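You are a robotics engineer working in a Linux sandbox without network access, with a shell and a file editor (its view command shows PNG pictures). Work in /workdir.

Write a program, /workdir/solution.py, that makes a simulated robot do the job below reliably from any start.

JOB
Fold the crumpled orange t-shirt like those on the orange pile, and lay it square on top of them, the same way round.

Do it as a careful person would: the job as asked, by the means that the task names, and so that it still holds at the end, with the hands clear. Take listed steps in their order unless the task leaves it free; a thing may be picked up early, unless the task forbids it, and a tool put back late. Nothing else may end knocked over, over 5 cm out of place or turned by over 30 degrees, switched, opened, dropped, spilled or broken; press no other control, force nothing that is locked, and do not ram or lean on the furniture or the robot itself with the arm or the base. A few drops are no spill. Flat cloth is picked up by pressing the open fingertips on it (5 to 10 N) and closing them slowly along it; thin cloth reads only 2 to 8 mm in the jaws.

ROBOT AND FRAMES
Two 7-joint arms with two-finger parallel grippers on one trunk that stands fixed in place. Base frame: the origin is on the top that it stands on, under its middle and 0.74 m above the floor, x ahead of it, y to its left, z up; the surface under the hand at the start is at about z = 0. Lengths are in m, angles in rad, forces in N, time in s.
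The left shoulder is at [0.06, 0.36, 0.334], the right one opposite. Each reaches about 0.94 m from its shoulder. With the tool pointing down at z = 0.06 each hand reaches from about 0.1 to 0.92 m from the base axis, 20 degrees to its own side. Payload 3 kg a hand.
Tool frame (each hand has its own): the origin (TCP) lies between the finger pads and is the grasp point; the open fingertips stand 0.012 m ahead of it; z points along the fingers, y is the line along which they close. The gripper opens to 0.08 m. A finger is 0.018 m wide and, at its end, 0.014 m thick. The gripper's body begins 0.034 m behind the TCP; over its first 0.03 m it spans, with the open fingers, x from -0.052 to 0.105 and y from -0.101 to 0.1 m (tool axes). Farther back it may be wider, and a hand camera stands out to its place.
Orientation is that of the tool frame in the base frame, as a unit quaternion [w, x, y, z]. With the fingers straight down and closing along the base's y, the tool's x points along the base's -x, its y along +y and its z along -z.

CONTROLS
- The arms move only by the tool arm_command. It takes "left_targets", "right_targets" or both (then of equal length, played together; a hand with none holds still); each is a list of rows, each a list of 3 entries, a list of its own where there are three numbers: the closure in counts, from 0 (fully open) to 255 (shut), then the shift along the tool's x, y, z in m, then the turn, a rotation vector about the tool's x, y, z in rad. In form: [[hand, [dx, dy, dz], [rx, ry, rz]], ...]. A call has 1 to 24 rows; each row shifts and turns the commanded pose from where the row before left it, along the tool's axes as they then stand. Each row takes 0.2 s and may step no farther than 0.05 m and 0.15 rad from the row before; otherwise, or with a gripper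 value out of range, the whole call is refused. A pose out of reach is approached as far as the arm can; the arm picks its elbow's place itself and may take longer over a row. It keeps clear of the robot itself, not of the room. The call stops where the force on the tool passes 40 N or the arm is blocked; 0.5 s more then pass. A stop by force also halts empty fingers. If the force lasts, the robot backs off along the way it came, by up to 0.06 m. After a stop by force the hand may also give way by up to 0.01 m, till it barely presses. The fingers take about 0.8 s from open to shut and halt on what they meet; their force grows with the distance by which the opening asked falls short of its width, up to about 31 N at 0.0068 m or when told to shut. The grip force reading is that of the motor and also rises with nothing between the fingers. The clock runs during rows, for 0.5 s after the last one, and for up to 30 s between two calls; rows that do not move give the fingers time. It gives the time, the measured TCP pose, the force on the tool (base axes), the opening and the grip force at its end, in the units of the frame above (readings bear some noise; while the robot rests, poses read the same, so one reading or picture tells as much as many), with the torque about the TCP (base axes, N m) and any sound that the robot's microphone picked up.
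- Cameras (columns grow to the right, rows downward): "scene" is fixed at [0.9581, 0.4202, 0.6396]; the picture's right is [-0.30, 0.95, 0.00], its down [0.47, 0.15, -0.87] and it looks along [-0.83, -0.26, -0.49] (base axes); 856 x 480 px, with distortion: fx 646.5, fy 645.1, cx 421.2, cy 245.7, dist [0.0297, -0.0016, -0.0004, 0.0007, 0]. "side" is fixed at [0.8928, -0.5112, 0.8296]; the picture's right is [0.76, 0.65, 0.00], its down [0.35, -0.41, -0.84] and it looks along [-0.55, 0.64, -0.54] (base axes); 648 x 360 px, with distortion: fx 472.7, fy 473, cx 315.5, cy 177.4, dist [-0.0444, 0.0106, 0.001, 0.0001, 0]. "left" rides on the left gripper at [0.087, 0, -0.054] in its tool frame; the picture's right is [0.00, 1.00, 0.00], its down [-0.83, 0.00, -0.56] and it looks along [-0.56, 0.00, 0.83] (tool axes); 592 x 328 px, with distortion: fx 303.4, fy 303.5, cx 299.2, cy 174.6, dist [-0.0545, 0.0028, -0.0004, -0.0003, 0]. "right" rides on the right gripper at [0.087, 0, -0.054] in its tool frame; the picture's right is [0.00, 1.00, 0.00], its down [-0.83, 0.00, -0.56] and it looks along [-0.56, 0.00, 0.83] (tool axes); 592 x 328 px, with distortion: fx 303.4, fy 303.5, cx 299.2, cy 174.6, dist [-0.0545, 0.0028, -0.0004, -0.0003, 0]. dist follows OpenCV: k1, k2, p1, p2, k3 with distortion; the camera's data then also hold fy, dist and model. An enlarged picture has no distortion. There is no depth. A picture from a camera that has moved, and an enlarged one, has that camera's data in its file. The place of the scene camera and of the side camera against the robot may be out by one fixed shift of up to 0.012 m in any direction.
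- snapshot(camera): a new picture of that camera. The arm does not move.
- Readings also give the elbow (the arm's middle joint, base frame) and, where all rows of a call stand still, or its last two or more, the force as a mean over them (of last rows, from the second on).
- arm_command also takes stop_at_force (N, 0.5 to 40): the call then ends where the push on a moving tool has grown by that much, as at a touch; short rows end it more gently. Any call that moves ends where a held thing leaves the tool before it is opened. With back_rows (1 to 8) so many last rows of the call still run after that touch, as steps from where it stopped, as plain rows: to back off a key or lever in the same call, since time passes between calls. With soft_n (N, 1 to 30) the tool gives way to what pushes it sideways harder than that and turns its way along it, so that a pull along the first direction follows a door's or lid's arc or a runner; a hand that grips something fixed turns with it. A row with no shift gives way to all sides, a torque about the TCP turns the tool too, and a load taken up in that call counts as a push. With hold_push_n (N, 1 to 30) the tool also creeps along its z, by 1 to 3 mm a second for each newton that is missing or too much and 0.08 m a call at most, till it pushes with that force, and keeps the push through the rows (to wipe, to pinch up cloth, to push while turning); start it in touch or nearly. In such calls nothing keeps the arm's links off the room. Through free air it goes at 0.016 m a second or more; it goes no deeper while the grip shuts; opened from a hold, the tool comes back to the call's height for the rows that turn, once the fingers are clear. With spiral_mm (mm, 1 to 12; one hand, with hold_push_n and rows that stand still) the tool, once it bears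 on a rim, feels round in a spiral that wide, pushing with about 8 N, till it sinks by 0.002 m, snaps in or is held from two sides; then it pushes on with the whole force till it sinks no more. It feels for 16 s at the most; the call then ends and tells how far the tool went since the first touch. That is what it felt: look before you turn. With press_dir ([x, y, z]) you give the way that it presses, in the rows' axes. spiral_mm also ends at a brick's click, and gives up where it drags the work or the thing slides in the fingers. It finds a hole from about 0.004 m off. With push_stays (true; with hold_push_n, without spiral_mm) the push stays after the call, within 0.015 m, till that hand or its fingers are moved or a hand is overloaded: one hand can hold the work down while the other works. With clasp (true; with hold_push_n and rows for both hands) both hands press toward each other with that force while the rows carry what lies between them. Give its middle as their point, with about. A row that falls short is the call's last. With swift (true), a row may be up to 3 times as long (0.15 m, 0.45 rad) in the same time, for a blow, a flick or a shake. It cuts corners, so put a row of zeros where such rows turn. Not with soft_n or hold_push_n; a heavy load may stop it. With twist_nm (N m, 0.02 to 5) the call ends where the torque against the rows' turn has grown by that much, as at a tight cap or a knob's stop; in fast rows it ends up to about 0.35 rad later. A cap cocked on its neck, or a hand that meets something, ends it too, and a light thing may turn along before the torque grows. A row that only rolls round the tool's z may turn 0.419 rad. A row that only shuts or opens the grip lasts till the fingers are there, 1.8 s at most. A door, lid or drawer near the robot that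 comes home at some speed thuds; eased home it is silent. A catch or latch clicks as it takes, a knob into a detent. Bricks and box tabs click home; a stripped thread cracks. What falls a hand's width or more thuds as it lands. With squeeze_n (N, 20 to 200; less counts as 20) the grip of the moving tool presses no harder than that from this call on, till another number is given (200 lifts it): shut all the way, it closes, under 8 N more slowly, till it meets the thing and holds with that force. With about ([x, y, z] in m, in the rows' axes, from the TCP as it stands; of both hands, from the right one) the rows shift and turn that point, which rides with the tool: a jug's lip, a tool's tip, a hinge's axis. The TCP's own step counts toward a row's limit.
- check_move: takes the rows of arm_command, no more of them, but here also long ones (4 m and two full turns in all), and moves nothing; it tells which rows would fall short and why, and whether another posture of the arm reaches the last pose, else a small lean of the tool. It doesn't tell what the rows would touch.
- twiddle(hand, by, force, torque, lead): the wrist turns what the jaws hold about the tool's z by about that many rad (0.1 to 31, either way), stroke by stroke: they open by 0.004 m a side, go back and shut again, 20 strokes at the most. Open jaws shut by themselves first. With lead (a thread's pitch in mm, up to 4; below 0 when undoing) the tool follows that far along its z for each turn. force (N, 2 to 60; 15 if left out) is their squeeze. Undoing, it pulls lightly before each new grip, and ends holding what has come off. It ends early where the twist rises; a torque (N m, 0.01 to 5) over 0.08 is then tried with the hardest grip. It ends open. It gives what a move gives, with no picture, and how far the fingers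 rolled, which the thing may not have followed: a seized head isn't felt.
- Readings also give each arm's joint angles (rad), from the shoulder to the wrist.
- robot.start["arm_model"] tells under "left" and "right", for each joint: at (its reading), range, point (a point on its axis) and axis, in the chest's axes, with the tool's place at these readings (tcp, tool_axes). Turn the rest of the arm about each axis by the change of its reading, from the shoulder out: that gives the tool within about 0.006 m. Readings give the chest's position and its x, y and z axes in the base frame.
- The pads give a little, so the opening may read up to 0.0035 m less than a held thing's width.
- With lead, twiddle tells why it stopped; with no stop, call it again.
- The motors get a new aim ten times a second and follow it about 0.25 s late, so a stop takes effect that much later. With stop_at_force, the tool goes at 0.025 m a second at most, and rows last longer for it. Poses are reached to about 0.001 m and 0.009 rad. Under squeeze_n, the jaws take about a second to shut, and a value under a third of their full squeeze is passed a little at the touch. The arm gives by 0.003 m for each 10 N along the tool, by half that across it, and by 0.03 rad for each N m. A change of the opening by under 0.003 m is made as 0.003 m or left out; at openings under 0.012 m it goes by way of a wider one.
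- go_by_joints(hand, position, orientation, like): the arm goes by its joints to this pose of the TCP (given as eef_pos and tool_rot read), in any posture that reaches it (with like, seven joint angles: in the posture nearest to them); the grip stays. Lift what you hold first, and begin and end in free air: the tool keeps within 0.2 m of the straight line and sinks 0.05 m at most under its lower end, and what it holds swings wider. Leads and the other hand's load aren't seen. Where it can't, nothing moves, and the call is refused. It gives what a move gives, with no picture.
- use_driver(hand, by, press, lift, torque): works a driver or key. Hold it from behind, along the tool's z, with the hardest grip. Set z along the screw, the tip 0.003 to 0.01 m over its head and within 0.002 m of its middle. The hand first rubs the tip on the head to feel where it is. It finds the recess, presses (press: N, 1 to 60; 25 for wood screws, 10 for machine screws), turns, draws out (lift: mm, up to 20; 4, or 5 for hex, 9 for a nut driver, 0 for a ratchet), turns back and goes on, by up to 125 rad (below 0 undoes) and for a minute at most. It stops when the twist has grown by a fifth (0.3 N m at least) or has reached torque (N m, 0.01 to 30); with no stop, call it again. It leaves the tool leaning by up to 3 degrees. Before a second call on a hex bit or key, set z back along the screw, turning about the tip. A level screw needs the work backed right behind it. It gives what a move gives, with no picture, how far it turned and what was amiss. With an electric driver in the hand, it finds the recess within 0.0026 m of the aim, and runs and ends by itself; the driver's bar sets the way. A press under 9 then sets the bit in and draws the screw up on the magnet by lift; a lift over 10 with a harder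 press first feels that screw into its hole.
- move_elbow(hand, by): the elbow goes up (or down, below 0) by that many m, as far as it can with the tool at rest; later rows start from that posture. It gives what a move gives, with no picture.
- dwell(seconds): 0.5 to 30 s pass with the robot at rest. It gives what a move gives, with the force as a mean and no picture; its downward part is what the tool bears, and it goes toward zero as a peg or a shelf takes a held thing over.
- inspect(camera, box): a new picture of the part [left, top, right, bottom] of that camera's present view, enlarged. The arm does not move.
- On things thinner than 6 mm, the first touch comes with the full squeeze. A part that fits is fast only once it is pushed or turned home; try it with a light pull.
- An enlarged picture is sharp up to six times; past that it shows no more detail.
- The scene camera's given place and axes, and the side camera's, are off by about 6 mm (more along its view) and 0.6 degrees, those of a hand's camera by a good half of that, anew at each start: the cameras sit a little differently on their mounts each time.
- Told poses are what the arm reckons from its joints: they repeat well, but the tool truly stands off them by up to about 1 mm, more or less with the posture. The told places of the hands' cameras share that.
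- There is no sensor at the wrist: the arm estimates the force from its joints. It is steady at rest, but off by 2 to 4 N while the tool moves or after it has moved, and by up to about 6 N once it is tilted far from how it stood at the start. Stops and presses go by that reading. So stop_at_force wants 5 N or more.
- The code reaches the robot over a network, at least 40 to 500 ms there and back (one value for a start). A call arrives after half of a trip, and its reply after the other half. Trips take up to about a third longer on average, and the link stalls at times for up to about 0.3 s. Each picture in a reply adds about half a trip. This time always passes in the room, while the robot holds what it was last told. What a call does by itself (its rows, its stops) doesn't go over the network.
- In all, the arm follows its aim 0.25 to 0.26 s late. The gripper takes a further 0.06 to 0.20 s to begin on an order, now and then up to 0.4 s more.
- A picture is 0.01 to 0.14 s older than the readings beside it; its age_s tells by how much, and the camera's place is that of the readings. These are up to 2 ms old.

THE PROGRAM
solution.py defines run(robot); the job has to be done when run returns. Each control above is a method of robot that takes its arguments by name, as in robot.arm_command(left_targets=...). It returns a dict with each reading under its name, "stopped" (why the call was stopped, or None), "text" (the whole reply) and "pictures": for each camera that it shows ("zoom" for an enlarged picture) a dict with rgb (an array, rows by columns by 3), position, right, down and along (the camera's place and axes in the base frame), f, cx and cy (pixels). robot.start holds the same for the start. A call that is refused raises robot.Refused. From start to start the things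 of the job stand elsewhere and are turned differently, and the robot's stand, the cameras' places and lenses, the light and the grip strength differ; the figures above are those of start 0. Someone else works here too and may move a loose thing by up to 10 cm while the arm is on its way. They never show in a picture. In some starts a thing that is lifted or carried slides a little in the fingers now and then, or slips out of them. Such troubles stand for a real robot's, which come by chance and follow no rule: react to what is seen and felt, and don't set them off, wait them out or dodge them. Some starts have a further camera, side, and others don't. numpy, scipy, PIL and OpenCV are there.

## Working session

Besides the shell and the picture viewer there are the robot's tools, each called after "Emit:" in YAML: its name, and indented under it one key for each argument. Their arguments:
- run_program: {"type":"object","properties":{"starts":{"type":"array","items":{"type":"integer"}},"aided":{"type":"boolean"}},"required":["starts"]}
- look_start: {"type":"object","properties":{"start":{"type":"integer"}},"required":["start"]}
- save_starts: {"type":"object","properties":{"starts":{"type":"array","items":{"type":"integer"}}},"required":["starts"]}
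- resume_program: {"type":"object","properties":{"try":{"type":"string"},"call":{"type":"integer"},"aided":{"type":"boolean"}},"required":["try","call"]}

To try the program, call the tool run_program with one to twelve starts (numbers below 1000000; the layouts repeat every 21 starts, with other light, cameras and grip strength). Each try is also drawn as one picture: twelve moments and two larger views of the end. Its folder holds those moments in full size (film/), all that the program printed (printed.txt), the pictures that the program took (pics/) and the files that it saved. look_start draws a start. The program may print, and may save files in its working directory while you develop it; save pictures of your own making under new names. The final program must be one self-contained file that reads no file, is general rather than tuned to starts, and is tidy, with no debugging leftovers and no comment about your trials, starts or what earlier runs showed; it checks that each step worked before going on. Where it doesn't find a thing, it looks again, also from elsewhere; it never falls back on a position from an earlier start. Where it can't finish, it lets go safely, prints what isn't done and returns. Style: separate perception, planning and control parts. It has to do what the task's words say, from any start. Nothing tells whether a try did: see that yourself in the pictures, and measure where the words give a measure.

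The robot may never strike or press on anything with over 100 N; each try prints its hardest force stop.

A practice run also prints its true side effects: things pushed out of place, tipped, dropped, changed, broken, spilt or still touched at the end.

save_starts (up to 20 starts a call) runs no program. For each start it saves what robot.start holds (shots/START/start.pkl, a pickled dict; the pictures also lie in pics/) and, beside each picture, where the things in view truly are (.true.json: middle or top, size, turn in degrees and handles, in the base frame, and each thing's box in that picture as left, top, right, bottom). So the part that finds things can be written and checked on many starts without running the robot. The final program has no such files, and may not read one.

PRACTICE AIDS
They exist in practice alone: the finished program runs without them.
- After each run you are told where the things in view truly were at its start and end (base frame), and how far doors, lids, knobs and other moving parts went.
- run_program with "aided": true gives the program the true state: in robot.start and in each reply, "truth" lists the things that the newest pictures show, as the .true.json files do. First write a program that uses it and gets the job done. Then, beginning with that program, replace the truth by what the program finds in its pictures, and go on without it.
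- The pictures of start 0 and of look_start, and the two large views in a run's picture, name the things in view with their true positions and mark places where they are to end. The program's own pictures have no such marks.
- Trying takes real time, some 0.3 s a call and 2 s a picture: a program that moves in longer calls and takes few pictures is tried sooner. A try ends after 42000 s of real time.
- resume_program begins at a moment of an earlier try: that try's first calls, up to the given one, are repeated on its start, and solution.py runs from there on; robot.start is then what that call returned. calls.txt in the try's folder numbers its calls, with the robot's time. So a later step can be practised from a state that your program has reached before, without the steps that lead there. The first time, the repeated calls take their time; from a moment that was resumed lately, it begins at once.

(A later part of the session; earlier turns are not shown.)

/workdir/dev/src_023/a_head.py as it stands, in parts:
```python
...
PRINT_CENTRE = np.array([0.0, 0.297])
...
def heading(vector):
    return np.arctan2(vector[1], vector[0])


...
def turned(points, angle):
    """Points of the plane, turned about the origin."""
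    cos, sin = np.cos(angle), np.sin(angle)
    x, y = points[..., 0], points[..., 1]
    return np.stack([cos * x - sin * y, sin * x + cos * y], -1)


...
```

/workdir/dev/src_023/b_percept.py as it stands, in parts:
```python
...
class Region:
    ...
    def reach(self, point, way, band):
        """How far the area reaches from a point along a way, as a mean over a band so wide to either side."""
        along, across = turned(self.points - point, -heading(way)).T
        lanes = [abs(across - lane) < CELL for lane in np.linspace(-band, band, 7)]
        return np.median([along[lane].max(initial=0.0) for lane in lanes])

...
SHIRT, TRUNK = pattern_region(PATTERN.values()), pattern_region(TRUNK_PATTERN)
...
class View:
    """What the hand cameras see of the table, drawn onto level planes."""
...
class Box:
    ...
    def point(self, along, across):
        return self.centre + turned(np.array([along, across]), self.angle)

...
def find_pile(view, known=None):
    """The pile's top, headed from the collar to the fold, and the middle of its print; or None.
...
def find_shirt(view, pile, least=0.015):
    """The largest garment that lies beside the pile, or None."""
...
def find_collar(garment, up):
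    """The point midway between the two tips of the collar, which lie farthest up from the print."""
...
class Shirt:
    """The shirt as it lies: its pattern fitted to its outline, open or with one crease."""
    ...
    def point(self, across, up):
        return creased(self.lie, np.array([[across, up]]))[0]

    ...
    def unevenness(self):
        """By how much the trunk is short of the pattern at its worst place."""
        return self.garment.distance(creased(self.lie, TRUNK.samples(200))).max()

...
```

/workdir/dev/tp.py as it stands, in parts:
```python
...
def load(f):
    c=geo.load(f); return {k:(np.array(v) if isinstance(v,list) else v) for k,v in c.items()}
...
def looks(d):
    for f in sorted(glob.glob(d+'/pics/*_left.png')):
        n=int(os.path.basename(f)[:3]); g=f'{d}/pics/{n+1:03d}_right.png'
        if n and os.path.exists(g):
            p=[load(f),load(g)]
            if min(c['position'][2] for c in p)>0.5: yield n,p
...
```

View /workdir/runs/023_start218/film.png

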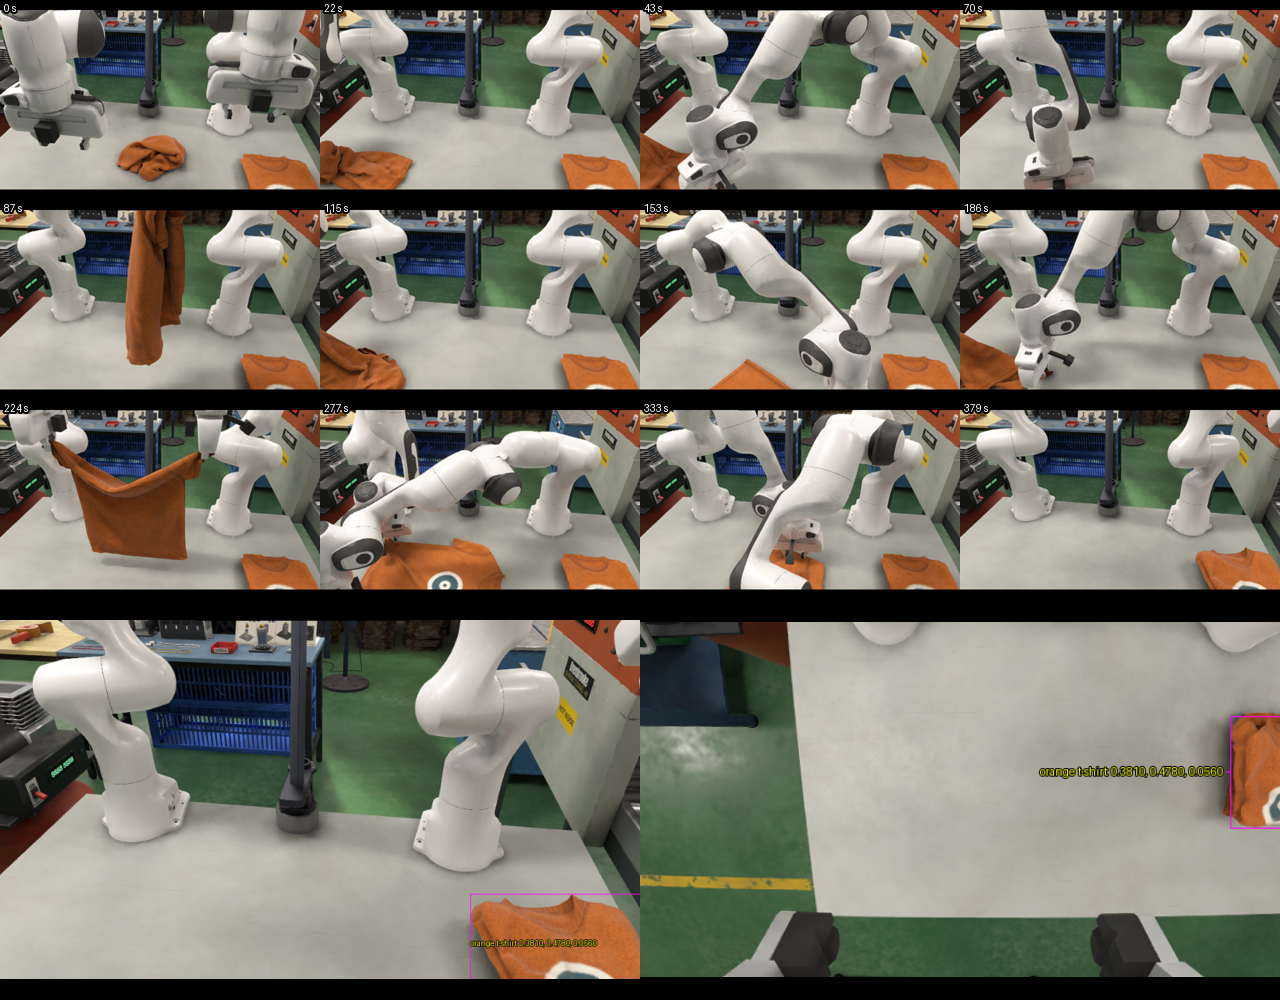

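```bash
cd /workdir; cat dev/ov.py; python3 dev/ov.py pics/o.png "(.14,.76,-.42,.34)" runs/023_start218 runs/023_start506 runs/023_start17005 runs/023_start90025 2>&1 | tail -3
```

```text
import sys; sys.path.insert(0,'/workdir/dev')
from tp import *
def ov(pics,box,res=0.0015,label=''):
    A,B=geo.ortho(pics[0],*box,res=res,z=.008),geo.ortho(pics[1],*box,res=res,z=.008); w=int((box[3]-0.0)/res); im=np.ascontiguousarray(np.hstack([A[:,:w],B[:,w:]]))
    im=np.clip(im*1.05,0,255).astype(np.uint8)
    for x in np.arange(.1,.8,.1):
        for y in np.arange(-.4,.8,.1): cv2.circle(im,(int((box[3]-y)/res),int((box[1]-x)/res)),1,(0,255,255),-1)
    cv2.putText(im,label,(4,14),0,0.5,(255,255,255),1); return im
if __name__=='__main__':
    ims=[]; box=eval(sys.argv[2])
    for a in sys.argv[3:]:
        d,_,sel=a.partition(':'); L=list(looks(d))
        for n,p in eval('L[%s]'%sel.replace('_',':')) if sel else L: ims.append(ov(p,box,label=f'{d.split("start")[-1][-3:]}/{n}'))
    sheet(ims,sys.argv[1],n=min(4,len(ims)) if len(ims)!=6 else 3)
```

View /workdir/pics/o.png

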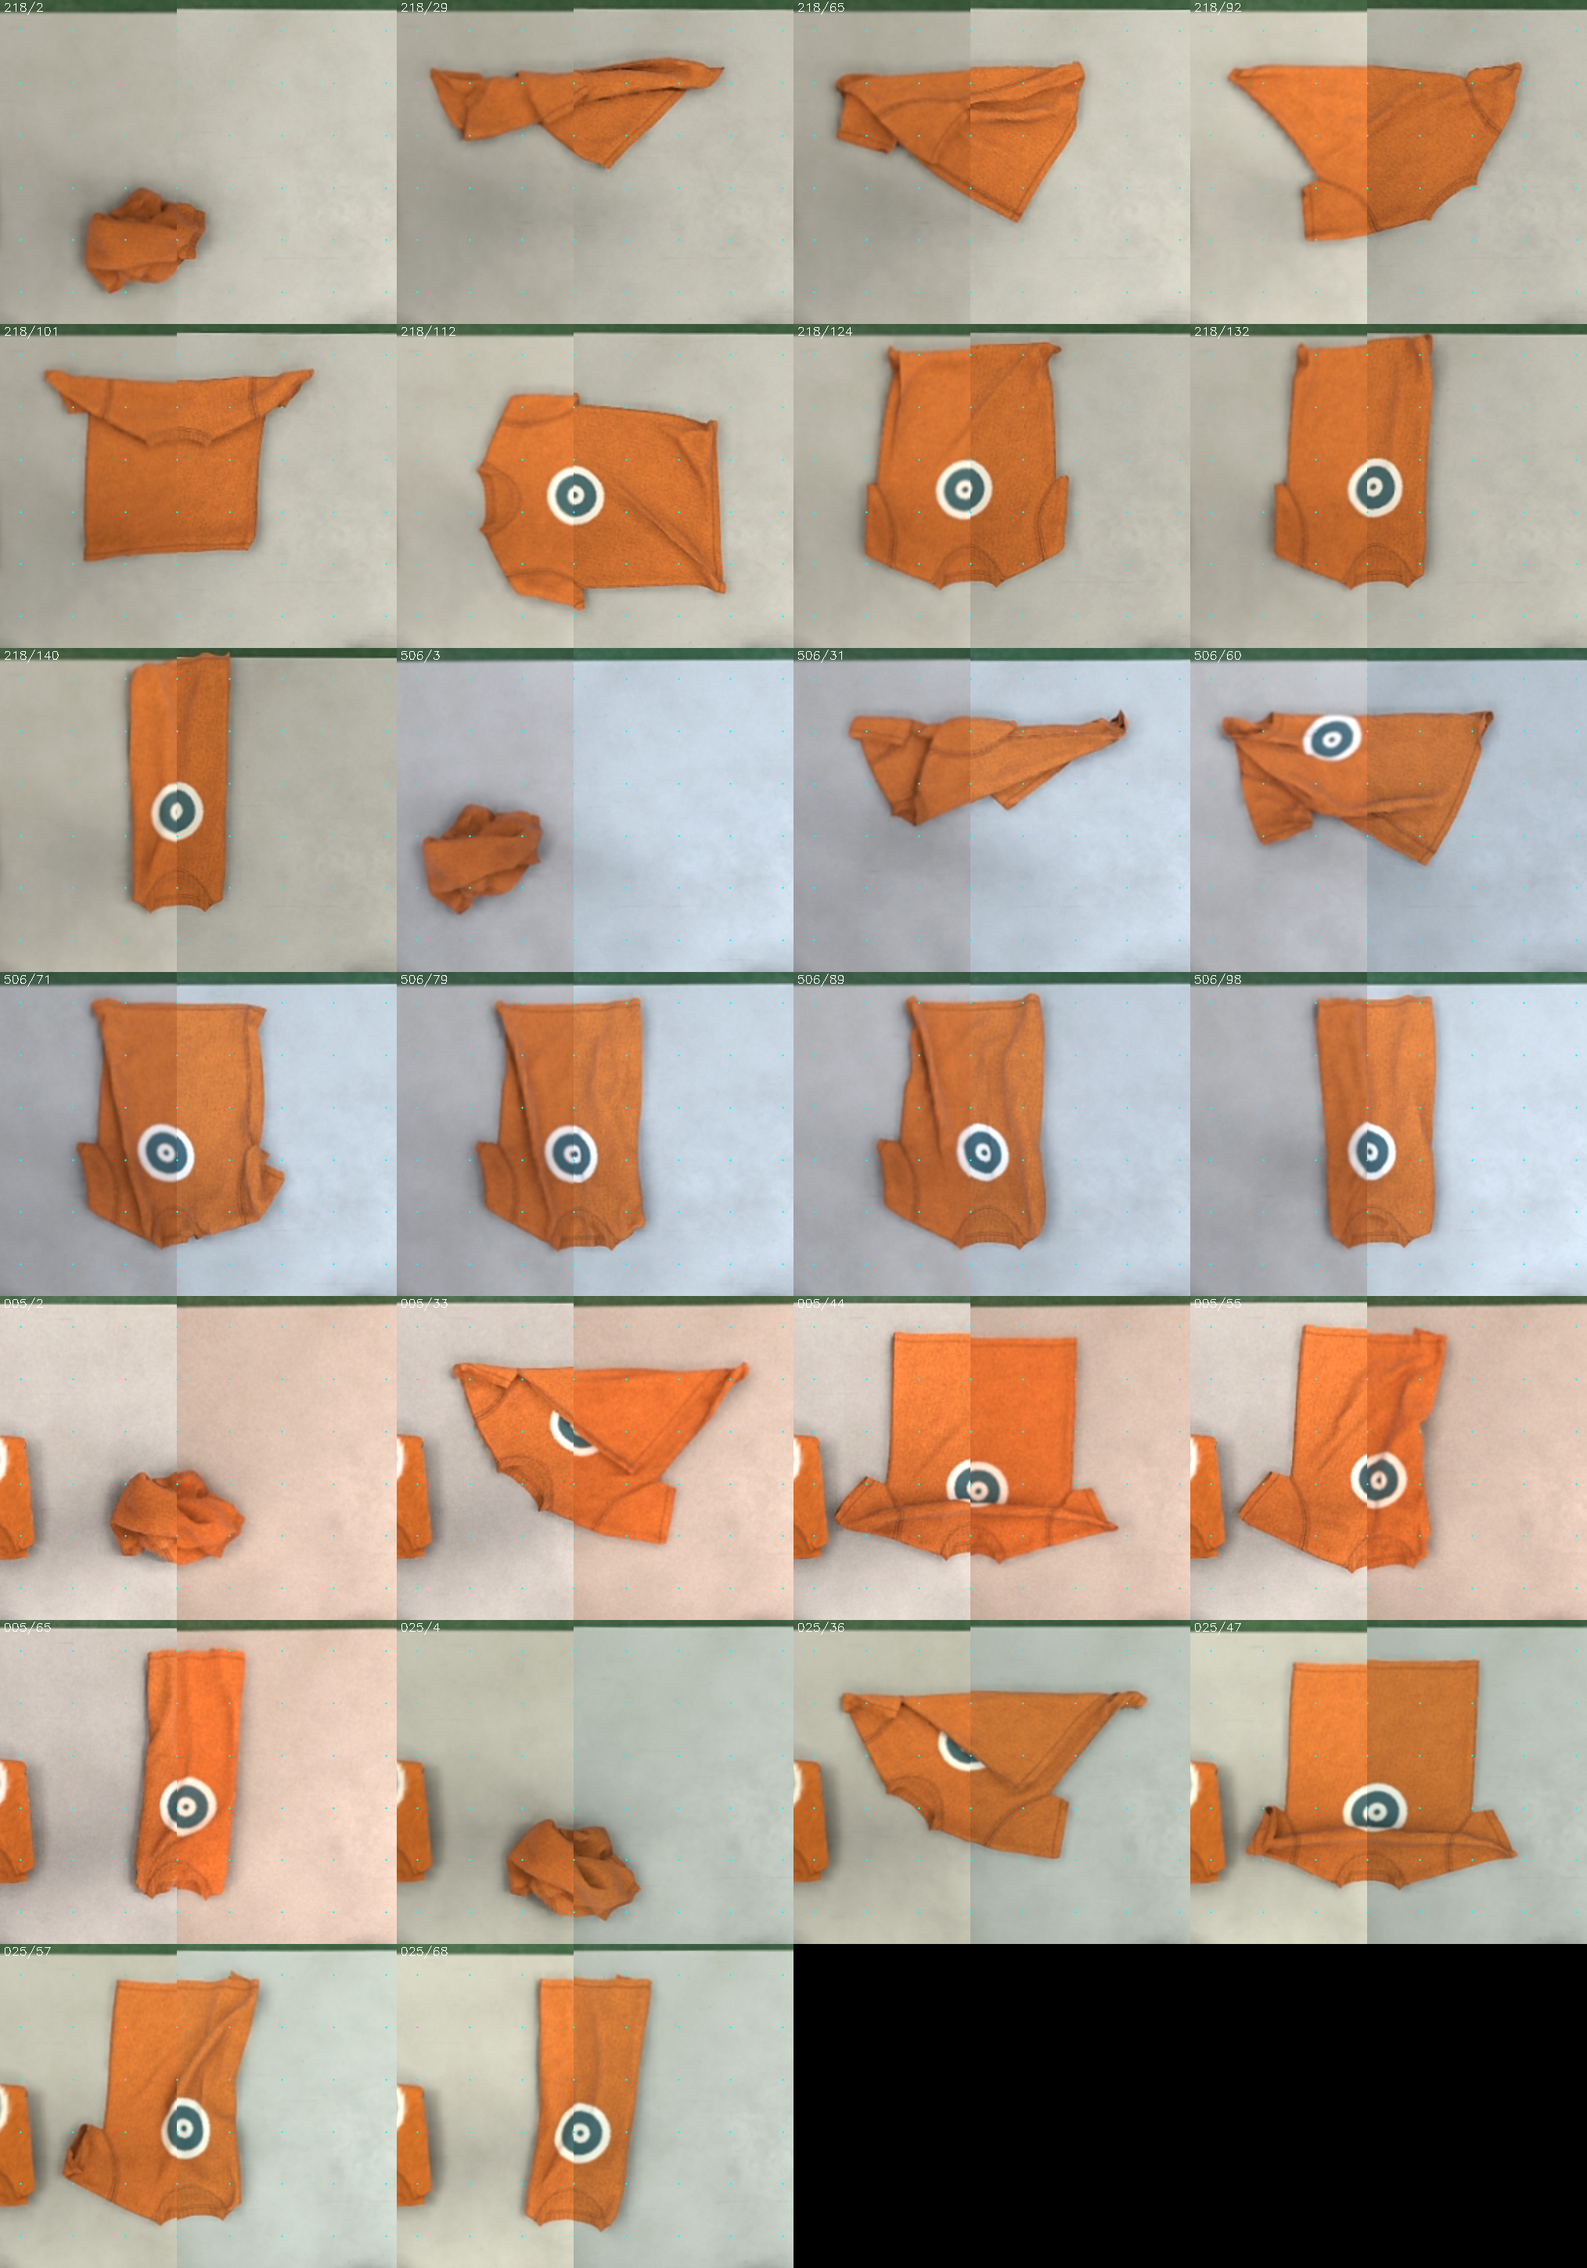

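```bash
cd /workdir; cat dev/tp.py | head -30; cat > dev/st.py <<'EOF'
"""state numbers of each look: st.py run dirs"""
import sys; sys.path.insert(0,'/workdir/dev')
from tp import *
for d in sys.argv[1:]:
    pile=None; out=[]
    for n,p in looks(d):
        v=View(p); r=find_pile(v,pile)
        if r and pile is None: pile=r[0]
        g=pile and find_shirt(v,pile)
        if not g or g.area<.72*SHIRT.area or g.print_share<.5: continue
        s=Shirt(g,False)
        if not s.open: continue
        c=find_collar(g,s.up); ac=turned(s.up,np.pi/2)
        W=[g.reach(c-s.up*t,ac,.01)+g.reach(c-s.up*t,-ac,.01) for t in (.27,.33,.39)]
        L=[g.reach(c-s.up*.2+ac*t,-s.up,.01)+.2 for t in (.1,0,-.1)]
        off=turned(g.teal.mean(0)-s.point(*PRINT_CENTRE),-heading(s.up))
        print(d[-9:],n,'area %.2f misfit %.1f uneven %.0f teal %.2f'%(g.area/SHIRT.area,s.misfit*1e3,s.unevenness()*1e3,g.print_share),'W',(1e3*np.array(W)).astype(int),'L',(1e3*np.array(L)).astype(int),'print',(1e3*off).astype(int),'head %.2f'%heading(-s.up))
EOF
python3 dev/st.py runs/023_start* runs/022_start* runs/021_start* | grep -v "W \[[12]"
```

```text
import sys,glob,os,re,time; sys.path.insert(0,'/workdir/dev')
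import geo
exec(open('/workdir/src/a_head.py').read()+open('/workdir/src/b_percept.py').read())
def load(f):
    c=geo.load(f); return {k:(np.array(v) if isinstance(v,list) else v) for k,v in c.items()}
BOX=(0.06,0.76,-0.45,0.45)
def px(p,box=BOX): return (int((box[3]-p[1])/0.002),int((box[1]-p[0])/0.002))
def draw(pics,S=None,pile=None,box=BOX,label=''):
    A,B=geo.ortho(pics[0],*box,res=0.002,z=.005),geo.ortho(pics[1],*box,res=0.002,z=.005); w=A.shape[1]//2; im=np.ascontiguousarray(np.hstack([A[:,:w],B[:,w:]]))
    if pile is not None: cv2.polylines(im,[np.array([px(pile.point(a*pile.size[0]/2,b*pile.size[1]/2),box) for a,b in((1,1),(1,-1),(-1,-1),(-1,1))])],True,(0,255,255),1)
    if S is not None:
        cv2.polylines(im,[np.array([px(p,box) for p in creased(S.lie,SHIRT.samples(300))])],True,(0,0,255),1)
        for name in('hem','sleeve'):
            for sg in(1,-1):
                c=S.corner(name,sg); col=(0,255,0) if c.doubt<5 else (255,0,0); cv2.circle(im,px(c.point,box),4,col,1); cv2.putText(im,name[0]+('?' if not S.left else 'L' if sg==S.left else 'R'),px(c.point-c.inward*.03,box),0,.45,col,1)
        label+=' mis %.1f un %.0f loss %.0f A %.2f'%(S.misfit*1e3,S.unevenness()*1e3,S.lie[5]*1e3,S.region.area/SHIRT.area)
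    cv2.putText(im,label,(4,14),0,0.45,(255,255,255),1); return im
def sheet(ims,f,n=4):
    ims=ims+[ims[0]*0]*(-len(ims)%n); cv2.imwrite(f,np.vstack([np.hstack(ims[i:i+n]) for i in range(0,len(ims),n)])[:,:,::-1])
def looks(d):
    for f in sorted(glob.glob(d+'/pics/*_left.png')):
        n=int(os.path.basename(f)[:3]); g=f'{d}/pics/{n+1:03d}_right.png'
        if n and os.path.exists(g):
            p=[load(f),load(g)]
            if min(c['position'][2] for c in p)>0.5: yield n,p
if __name__=='__main__':
    ims=[]
    for d in sys.argv[2:]:
        pile=None
        for n,pics in looks(d):
tart17005 44 area 0.89 misfit 3.3 uneven 27 teal 0.66 W [348 350 350] L [426 425 423] print [12 -7] head -0.01
_start218 112 area 0.88 misfit 0.8 uneven 13 teal 0.95 W [340 332 319] L [465 461 454] print [-12  -8] head -1.57
_start218 124 area 0.87 misfit 0.8 uneven 8 teal 0.95 W [339 330 316] L [464 457 448] print [-11  -6] head -0.01
_start333 73 area 0.88 misfit 0.2 uneven 4 teal 0.95 W [342 336 330] L [457 454 459] print [-6  0] head -0.01
_start333 225 area 0.78 misfit 4.4 uneven 26 teal 0.97 W [315 316 322] L [439 423 412] print [-19 -12] head -1.74
_start333 235 area 0.75 misfit 5.8 uneven 30 teal 0.95 W [309 313 323] L [431 416 405] print [-24 -22] head -0.09
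start4529 54 area 0.87 misfit 0.2 uneven 2 teal 0.93 W [340 334 326] L [470 462 457] print [-6 -4] head -0.03
_start506 71 area 0.80 misfit 3.6 uneven 15 teal 0.84 W [307 300 297] L [449 451 451] print [  6 -26] head 0.00
tart90025 47 area 0.88 misfit 2.7 uneven 23 teal 0.78 W [348 348 348] L [427 425 425] print [12 -7] head -0.02
2_start25 59 area 0.89 misfit 0.2 uneven 4 teal 0.98 W [342 339 334] L [462 453 453] print [-8 -4] head -0.04
2_start28 57 area 0.88 misfit 0.3 uneven 5 teal 0.93 W [338 334 326] L [464 456 451] print [-7 -6] head -0.05
2_start30 84 area 0.91 misfit 0.3 uneven 3 teal 0.91 W [342 337 330] L [468 463 466] print [-5  0] head -0.01
2_start33 52 area 0.88 misfit 0.2 uneven 3 teal 0.87 W [338 334 330] L [464 460 464] print [-7 -2] head -0.02
2_start36 56 area 0.91 misfit 0.3 uneven 4 teal 0.92 W [341 335 329] L [465 467 469] print [-8 -1] head -0.00
2_start38 56 area 0.89 misfit 0.2 uneven 2 teal 0.96 W [342 340 334] L [464 459 462] print [-9  0] head 0.01
1_start26 65 area 0.82 misfit 3.2 uneven 22 teal 0.94 W [340 334 326] L [430 424 424] print [-22  -9] head -1.57
1_start26 77 area 0.82 misfit 4.7 uneven 23 teal 0.99 W [340 335 323] L [420 413 416] print [-32  -6] head -0.03
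1_start27 57 area 0.87 misfit 0.7 uneven 7 teal 0.87 W [328 322 315] L [469 457 461] print [-5 -4] head -0.04
1_start31 44 area 0.81 misfit 8.5 uneven 67 teal 0.53 W [348 348 234] L [389 388 386] print [ 3 -2] head 0.01
1_start44 52 area 0.87 misfit 0.3 uneven 6 teal 0.91 W [338 336 326] L [462 455 454] print [-2 -1] head -0.05
1_start55 54 area 0.87 misfit 0.3 uneven 2 teal 0.93 W [337 339 334] L [471 465 458] print [-2 -1] head -0.01
1_start62 55 area 0.91 misfit 0.2 uneven 3 teal 0.94 W [341 334 329] L [465 460 465] print [-6  0] head -0.01
```

```bash
cd /workdir; python3 dev/ov.py pics/o.png "(.14,.76,-.42,.34)" runs/023_start333 runs/023_start4529 2>&1 | tail -3
```

```text
(no output)
```

View /workdir/pics/o.png

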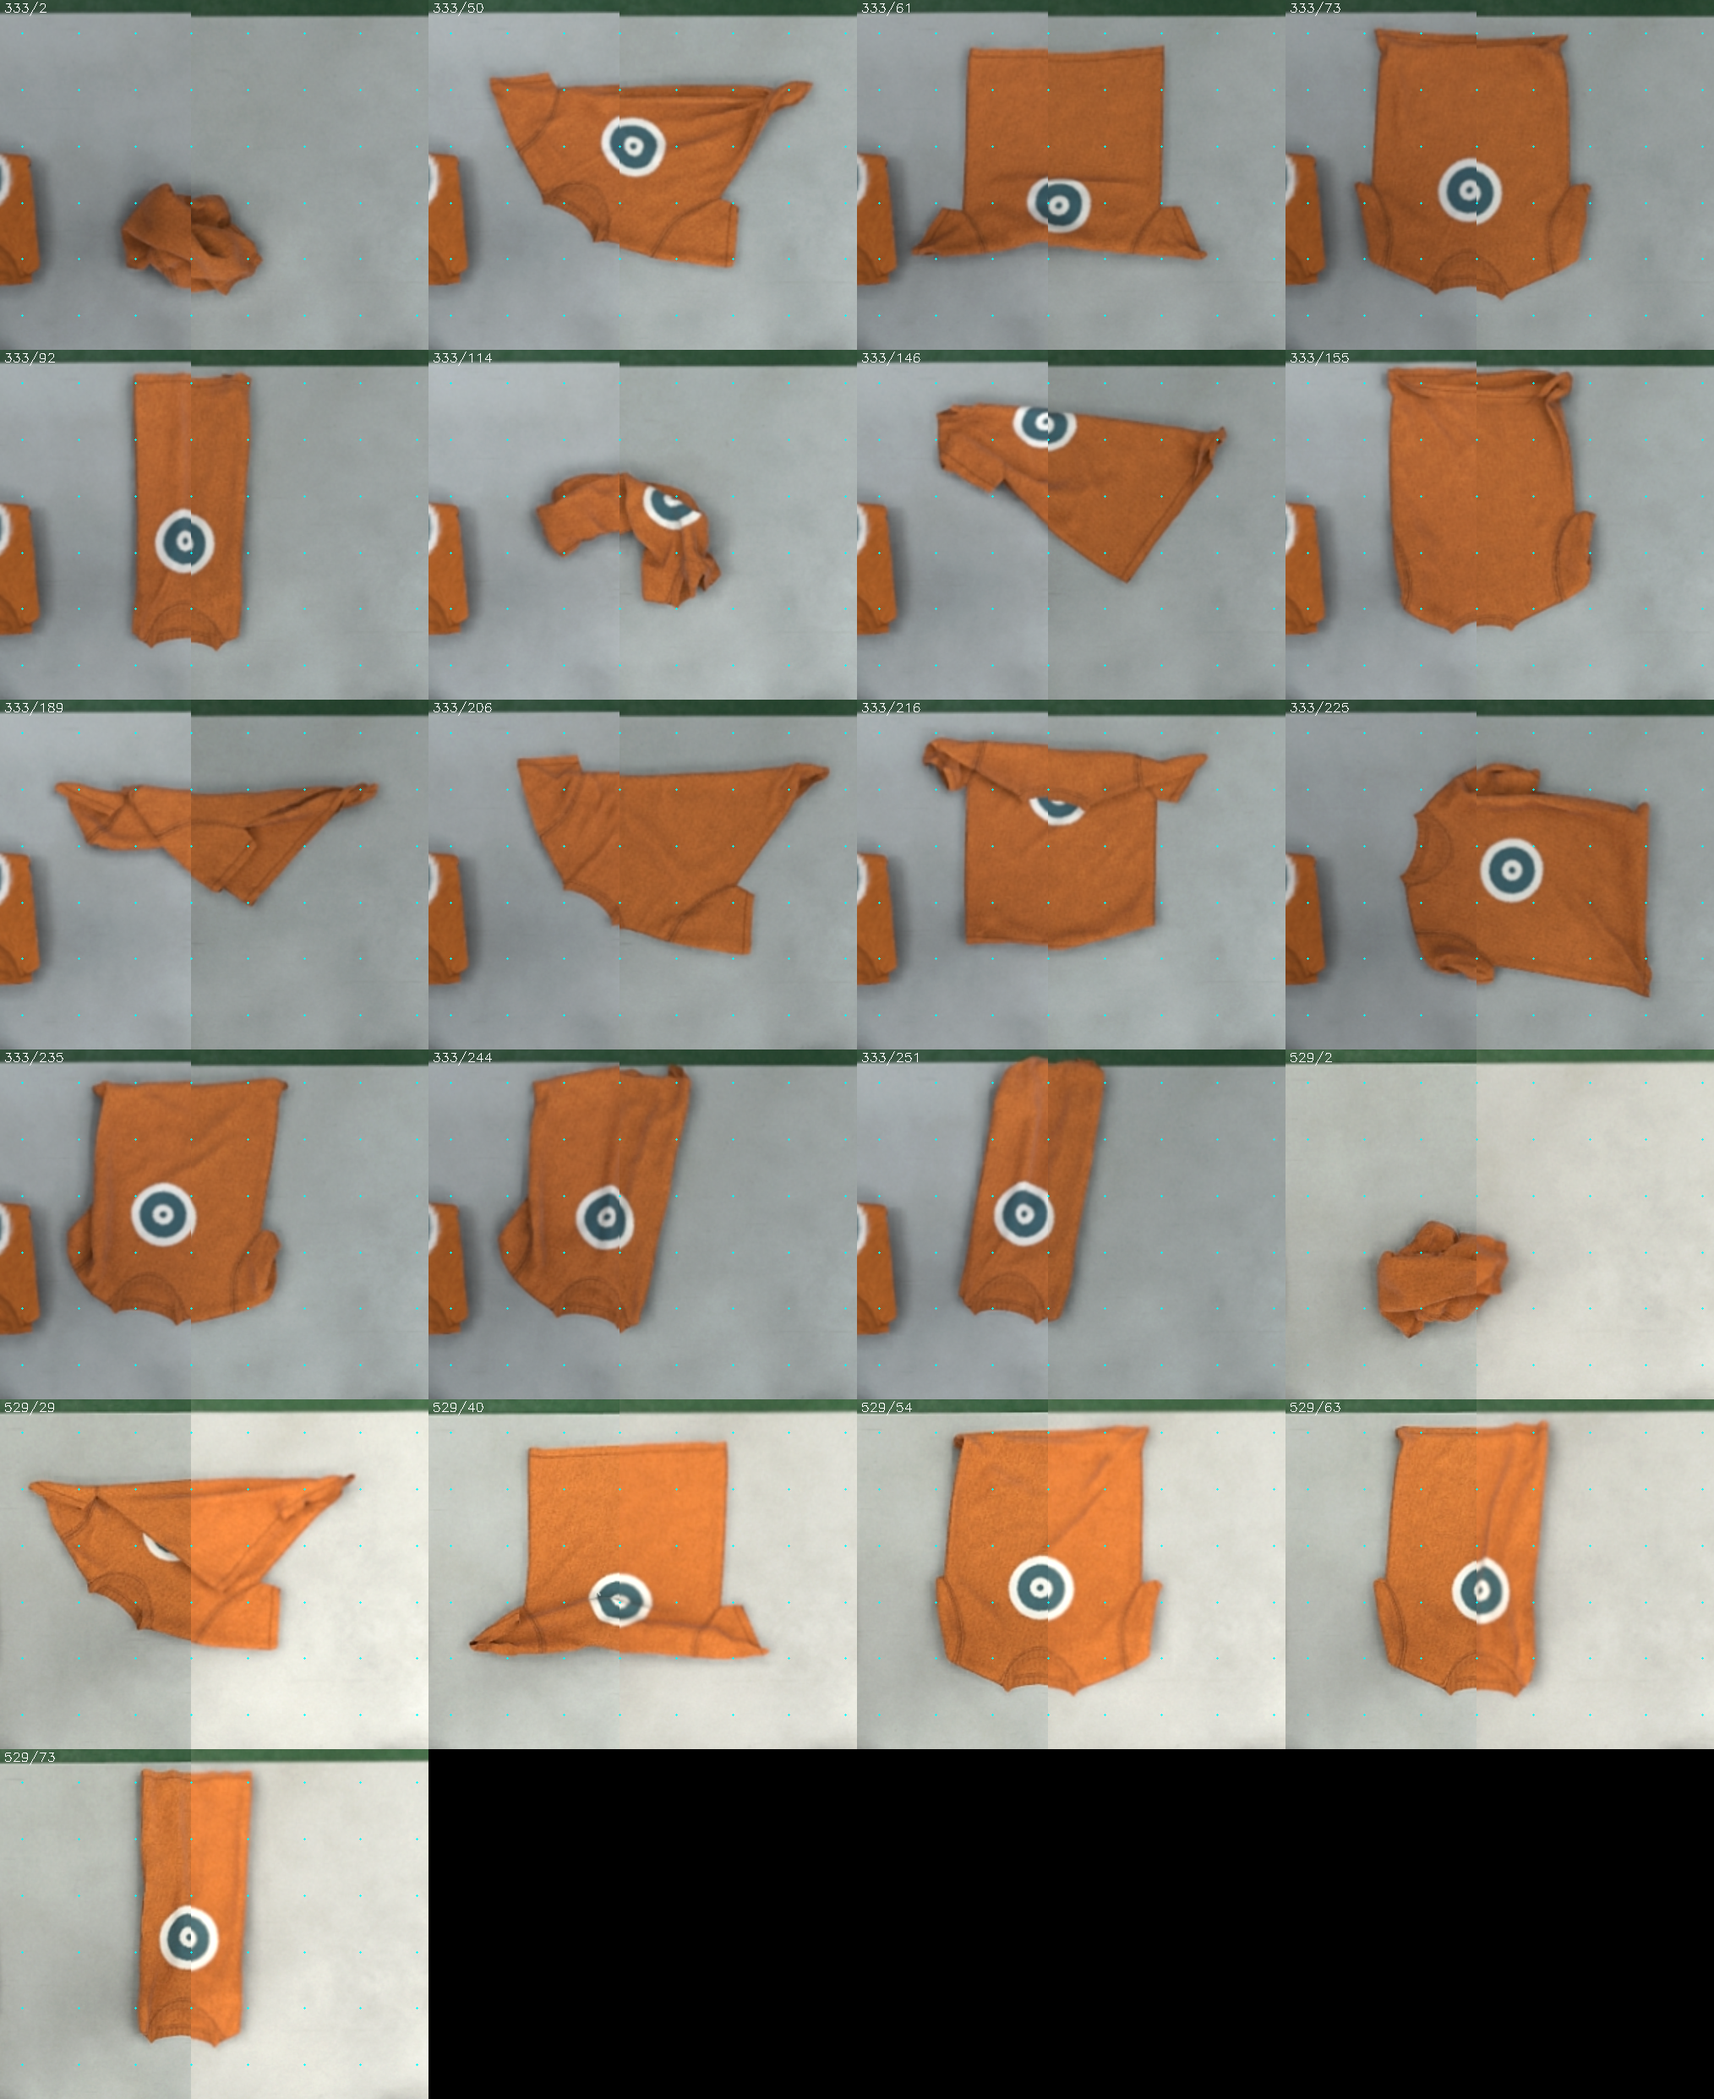

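```bash
cd /workdir; ls runs/023_start333/pics | sed -n 1,30p | tr '\n' ' '; cat runs/023_start333/pics/005_*.json | head -c 900; echo; python3 - <<'EOF'
import sys,glob,os; sys.path.insert(0,'/workdir/dev')
from tp import *
def tcp(c):
    # tool axes from camera axes
    y=c['right']; z=-.56*c['down']+.83*c['along']; x=-.83*c['down']-.56*c['along']
    return c['position']-.087*x+.054*z, z, y
for d,rng in (('023_start333',(100,260)),('023_start4529',(0,100))):
    print(d)
    for f in sorted(glob.glob(f'/workdir/runs/{d}/pics/*_[lr][ei]*.png')):
        n=int(os.path.basename(f)[:3])
        if rng[0]<=n<=rng[1]:
            p,z,y=tcp(load(f))
            if p[2]<.04: print(' ',os.path.basename(f)[:5],p.round(3),'z',z[:2].round(2),'roll %.2f'%y[2])
EOF
```

```text
000_left.json 000_left.png 000_right.json 000_right.png 000_scene.json 000_scene.png 000_side.json 000_side.png 002_left.json 002_left.png 003_right.json 003_right.png 010_left.json 010_left.png 019_left.json 019_left.png 028_left.json 028_left.png 036_left.json 036_left.png 050_left.json 050_left.png 051_right.json 051_right.png 061_left.json 061_left.png 062_right.json 062_right.png 073_left.json 073_left.png 
023_start333
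023_start4529cat: 'runs/023_start333/pics/005_*.json': No such file or directory
```

```bash
cd /workdir; awk '{printf "%s%s:%.1f ", ($4=="snapshot"?"\nS":substr($4,1,1)), $1, $2-p; p=$2}' runs/023_start333/calls.txt | tr '\n' '|' | sed 's/|S\([0-9]*:[0-9.]*\) |S/\nLOOK \1 /g' | tail -16; echo; awk '{printf "%s%s:%.1f ", ($4=="snapshot"?"\nS":substr($4,1,1)), $1, $2-p; p=$2}' runs/023_start4529/calls.txt | tr '\n' '|' | sed 's/|S\([0-9]*:[0-9.]*\) |S/\nLOOK \1 /g'; echo; ls runs/023_start333/pics/*left.png | xargs -n1 basename | cut -c1-3 | tr '\n' ' '
```

```text
LOOK 35:0.2 36:0.4 a37:7.7 a38:6.5 a39:3.0 a40:1.5 a41:4.2 a42:3.0 
LOOK 43:0.3 44:0.4 a45:5.5 a46:6.6 a47:2.7 a48:1.5 a49:4.5 a50:3.7 g51:2.8 
LOOK 52:0.3 53:0.4 a54:7.9 a55:6.5 a56:2.7 a57:3.3 a58:3.8 g59:2.2 
LOOK 60:0.2 61:0.4 a62:8.0 a63:6.6 a64:2.7 a65:3.1 a66:4.0 
LOOK 67:0.2 68:0.4 a69:2.1 |S70:0.3 a71:3.8 a72:6.5 a73:2.7 a74:6.5 a75:2.4 a76:10.3 g77:4.5 g78:1.7 |S79:0.2 a80:3.3 a81:3.0 a82:2.3 a83:3.2 a84:3.7 
LOOK 85:0.2 86:0.5 a87:5.9 a88:2.8 a89:2.7 a90:3.8 |S91:0.3 a92:7.5 a93:4.2 a94:2.9 a95:3.1 a96:3.9 |S97:0.3 a98:3.2 a99:3.7 a100:6.5 a101:3.7 a102:3.9 |S103:0.2 a104:4.4 a105:6.6 a106:3.9 a107:5.5 a108:5.5 a109:1.4 a110:3.1 g111:4.9 
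LOOK 112:0.3 113:0.4 a114:7.4 a115:6.5 a116:3.4 a117:2.1 a118:4.5 a119:3.7 
LOOK 120:0.2 121:0.4 a122:8.1 a123:6.5 a124:3.0 a125:1.8 a126:5.1 a127:4.6 
LOOK 128:0.3 129:0.4 a130:6.8 a131:3.4 a132:2.7 a133:3.3 |S134:0.3 a135:3.7 a136:4.6 a137:6.5 a138:2.9 a139:3.3 |S140:0.3 a141:3.8 a142:6.6 a143:3.4 a144:5.3 a145:5.7 a146:1.6 a147:1.3 a148:3.8 g149:2.4 
LOOK 150:0.2 151:0.4 a152:5.2 a153:6.5 a154:3.0 a155:3.3 |S156:0.3 a157:4.0 a158:6.6 a159:3.3 a160:3.8 a161:5.7 a162:1.3 a163:4.3 g164:5.1 
LOOK 165:0.2 166:0.4 a167:6.8 a168:6.5 a169:2.5 a170:1.6 a171:3.3 a172:3.8 g173:1.8 
LOOK 174:0.3 175:0.3 a176:8.5 a177:3.5 a178:2.7 a179:1.6 a180:4.6 a181:4.4 
LOOK 182:0.2 183:0.4 a184:10.0 a185:6.5 a186:3.0 a187:1.6 a188:4.3 a189:4.2 g190:2.9 
LOOK 191:0.3 192:0.4 a193:8.9 a194:6.6 a195:2.3 a196:2.5 a197:3.8 g198:2.4 
LOOK 199:0.2 200:0.4 a201:6.0 a202:3.6 a203:2.7 a204:3.1 a205:3.7 
LOOK 206:0.3 207:0.4 a208:3.7 |S209:0.2 a210:4.6 a211:3.5 a212:3.3 a213:6.4 a214:3.3 a215:6.4 g216:5.2 g217:2.0 |S218:0.3 
a1:1.6 
LOOK 2:0.1 3:0.1 a4:4.0 a5:3.4 a6:2.6 a7:3.9 |S8:0.1 a9:7.2 a10:3.2 a11:3.3 a12:3.5 a13:3.1 |S14:0.1 a15:3.4 a16:6.3 a17:3.2 a18:5.4 a19:2.9 a20:4.7 
LOOK 21:0.0 22:0.1 a23:8.7 a24:2.1 a25:2.2 a26:1.3 a27:4.0 a28:2.8 
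LOOK 29:0.1 30:0.1 a31:6.5 a32:6.4 a33:2.4 a34:3.0 a35:3.1 a36:2.1 a37:4.2 a38:3.9 
LOOK 39:0.1 40:0.1 a41:8.7 a42:3.2 a43:2.5 a44:2.9 a45:4.5 
LOOK 46:0.1 47:0.1 a48:6.6 a49:3.2 a50:2.5 a51:2.1 a52:4.4 g53:2.1 
LOOK 54:0.1 55:0.1 a56:2.1 g57:1.9 |S58:0.0 a59:4.0 a60:6.4 a61:2.5 a62:5.4 a63:2.2 a64:4.0 |S65:0.1 
000 002 010 019 028 036 050 061 073 083 092 096 107 114 121 128 135 146 155 164 171 178 189 196 206 216 225 235 244 251 254 264 
```

```bash
cd /workdir; python3 - <<'EOF'
import glob,cv2,numpy as np
ims=[]
for f in sorted(glob.glob('/workdir/runs/022_start*/pics/*zoom*.png')):
    im=cv2.imread(f); im=cv2.resize(im,(620,int(620*im.shape[0]/im.shape[1]))); c=np.zeros((420,620,3),np.uint8); c[:min(420,len(im))]=im[:420]; cv2.putText(c,f.split('/')[3],(4,14),0,.5,(255,255,255),1); ims.append(c)
ims+= [ims[0]*0]*(-len(ims)%3)
cv2.imwrite('/workdir/pics/o.png',np.vstack([np.hstack(ims[i:i+3]) for i in range(0,len(ims),3)])); print(len(ims))
EOF
for s in 25 28 30 33 36 38; do grep -B8 "TOP edges" runs/022_start$s/log.txt | grep top_z | tail -1 | cut -c1-30; done
```

```text
12
        [{'top_z': 0.079, 'own
        [{'top_z': 0.083, 'own
        [{'top_z': 0.074, 'own
        [{'top_z': 0.081, 'own
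        [{'top_z': 0.078, 'own
        [{'top_z': 0.088, 'own
```

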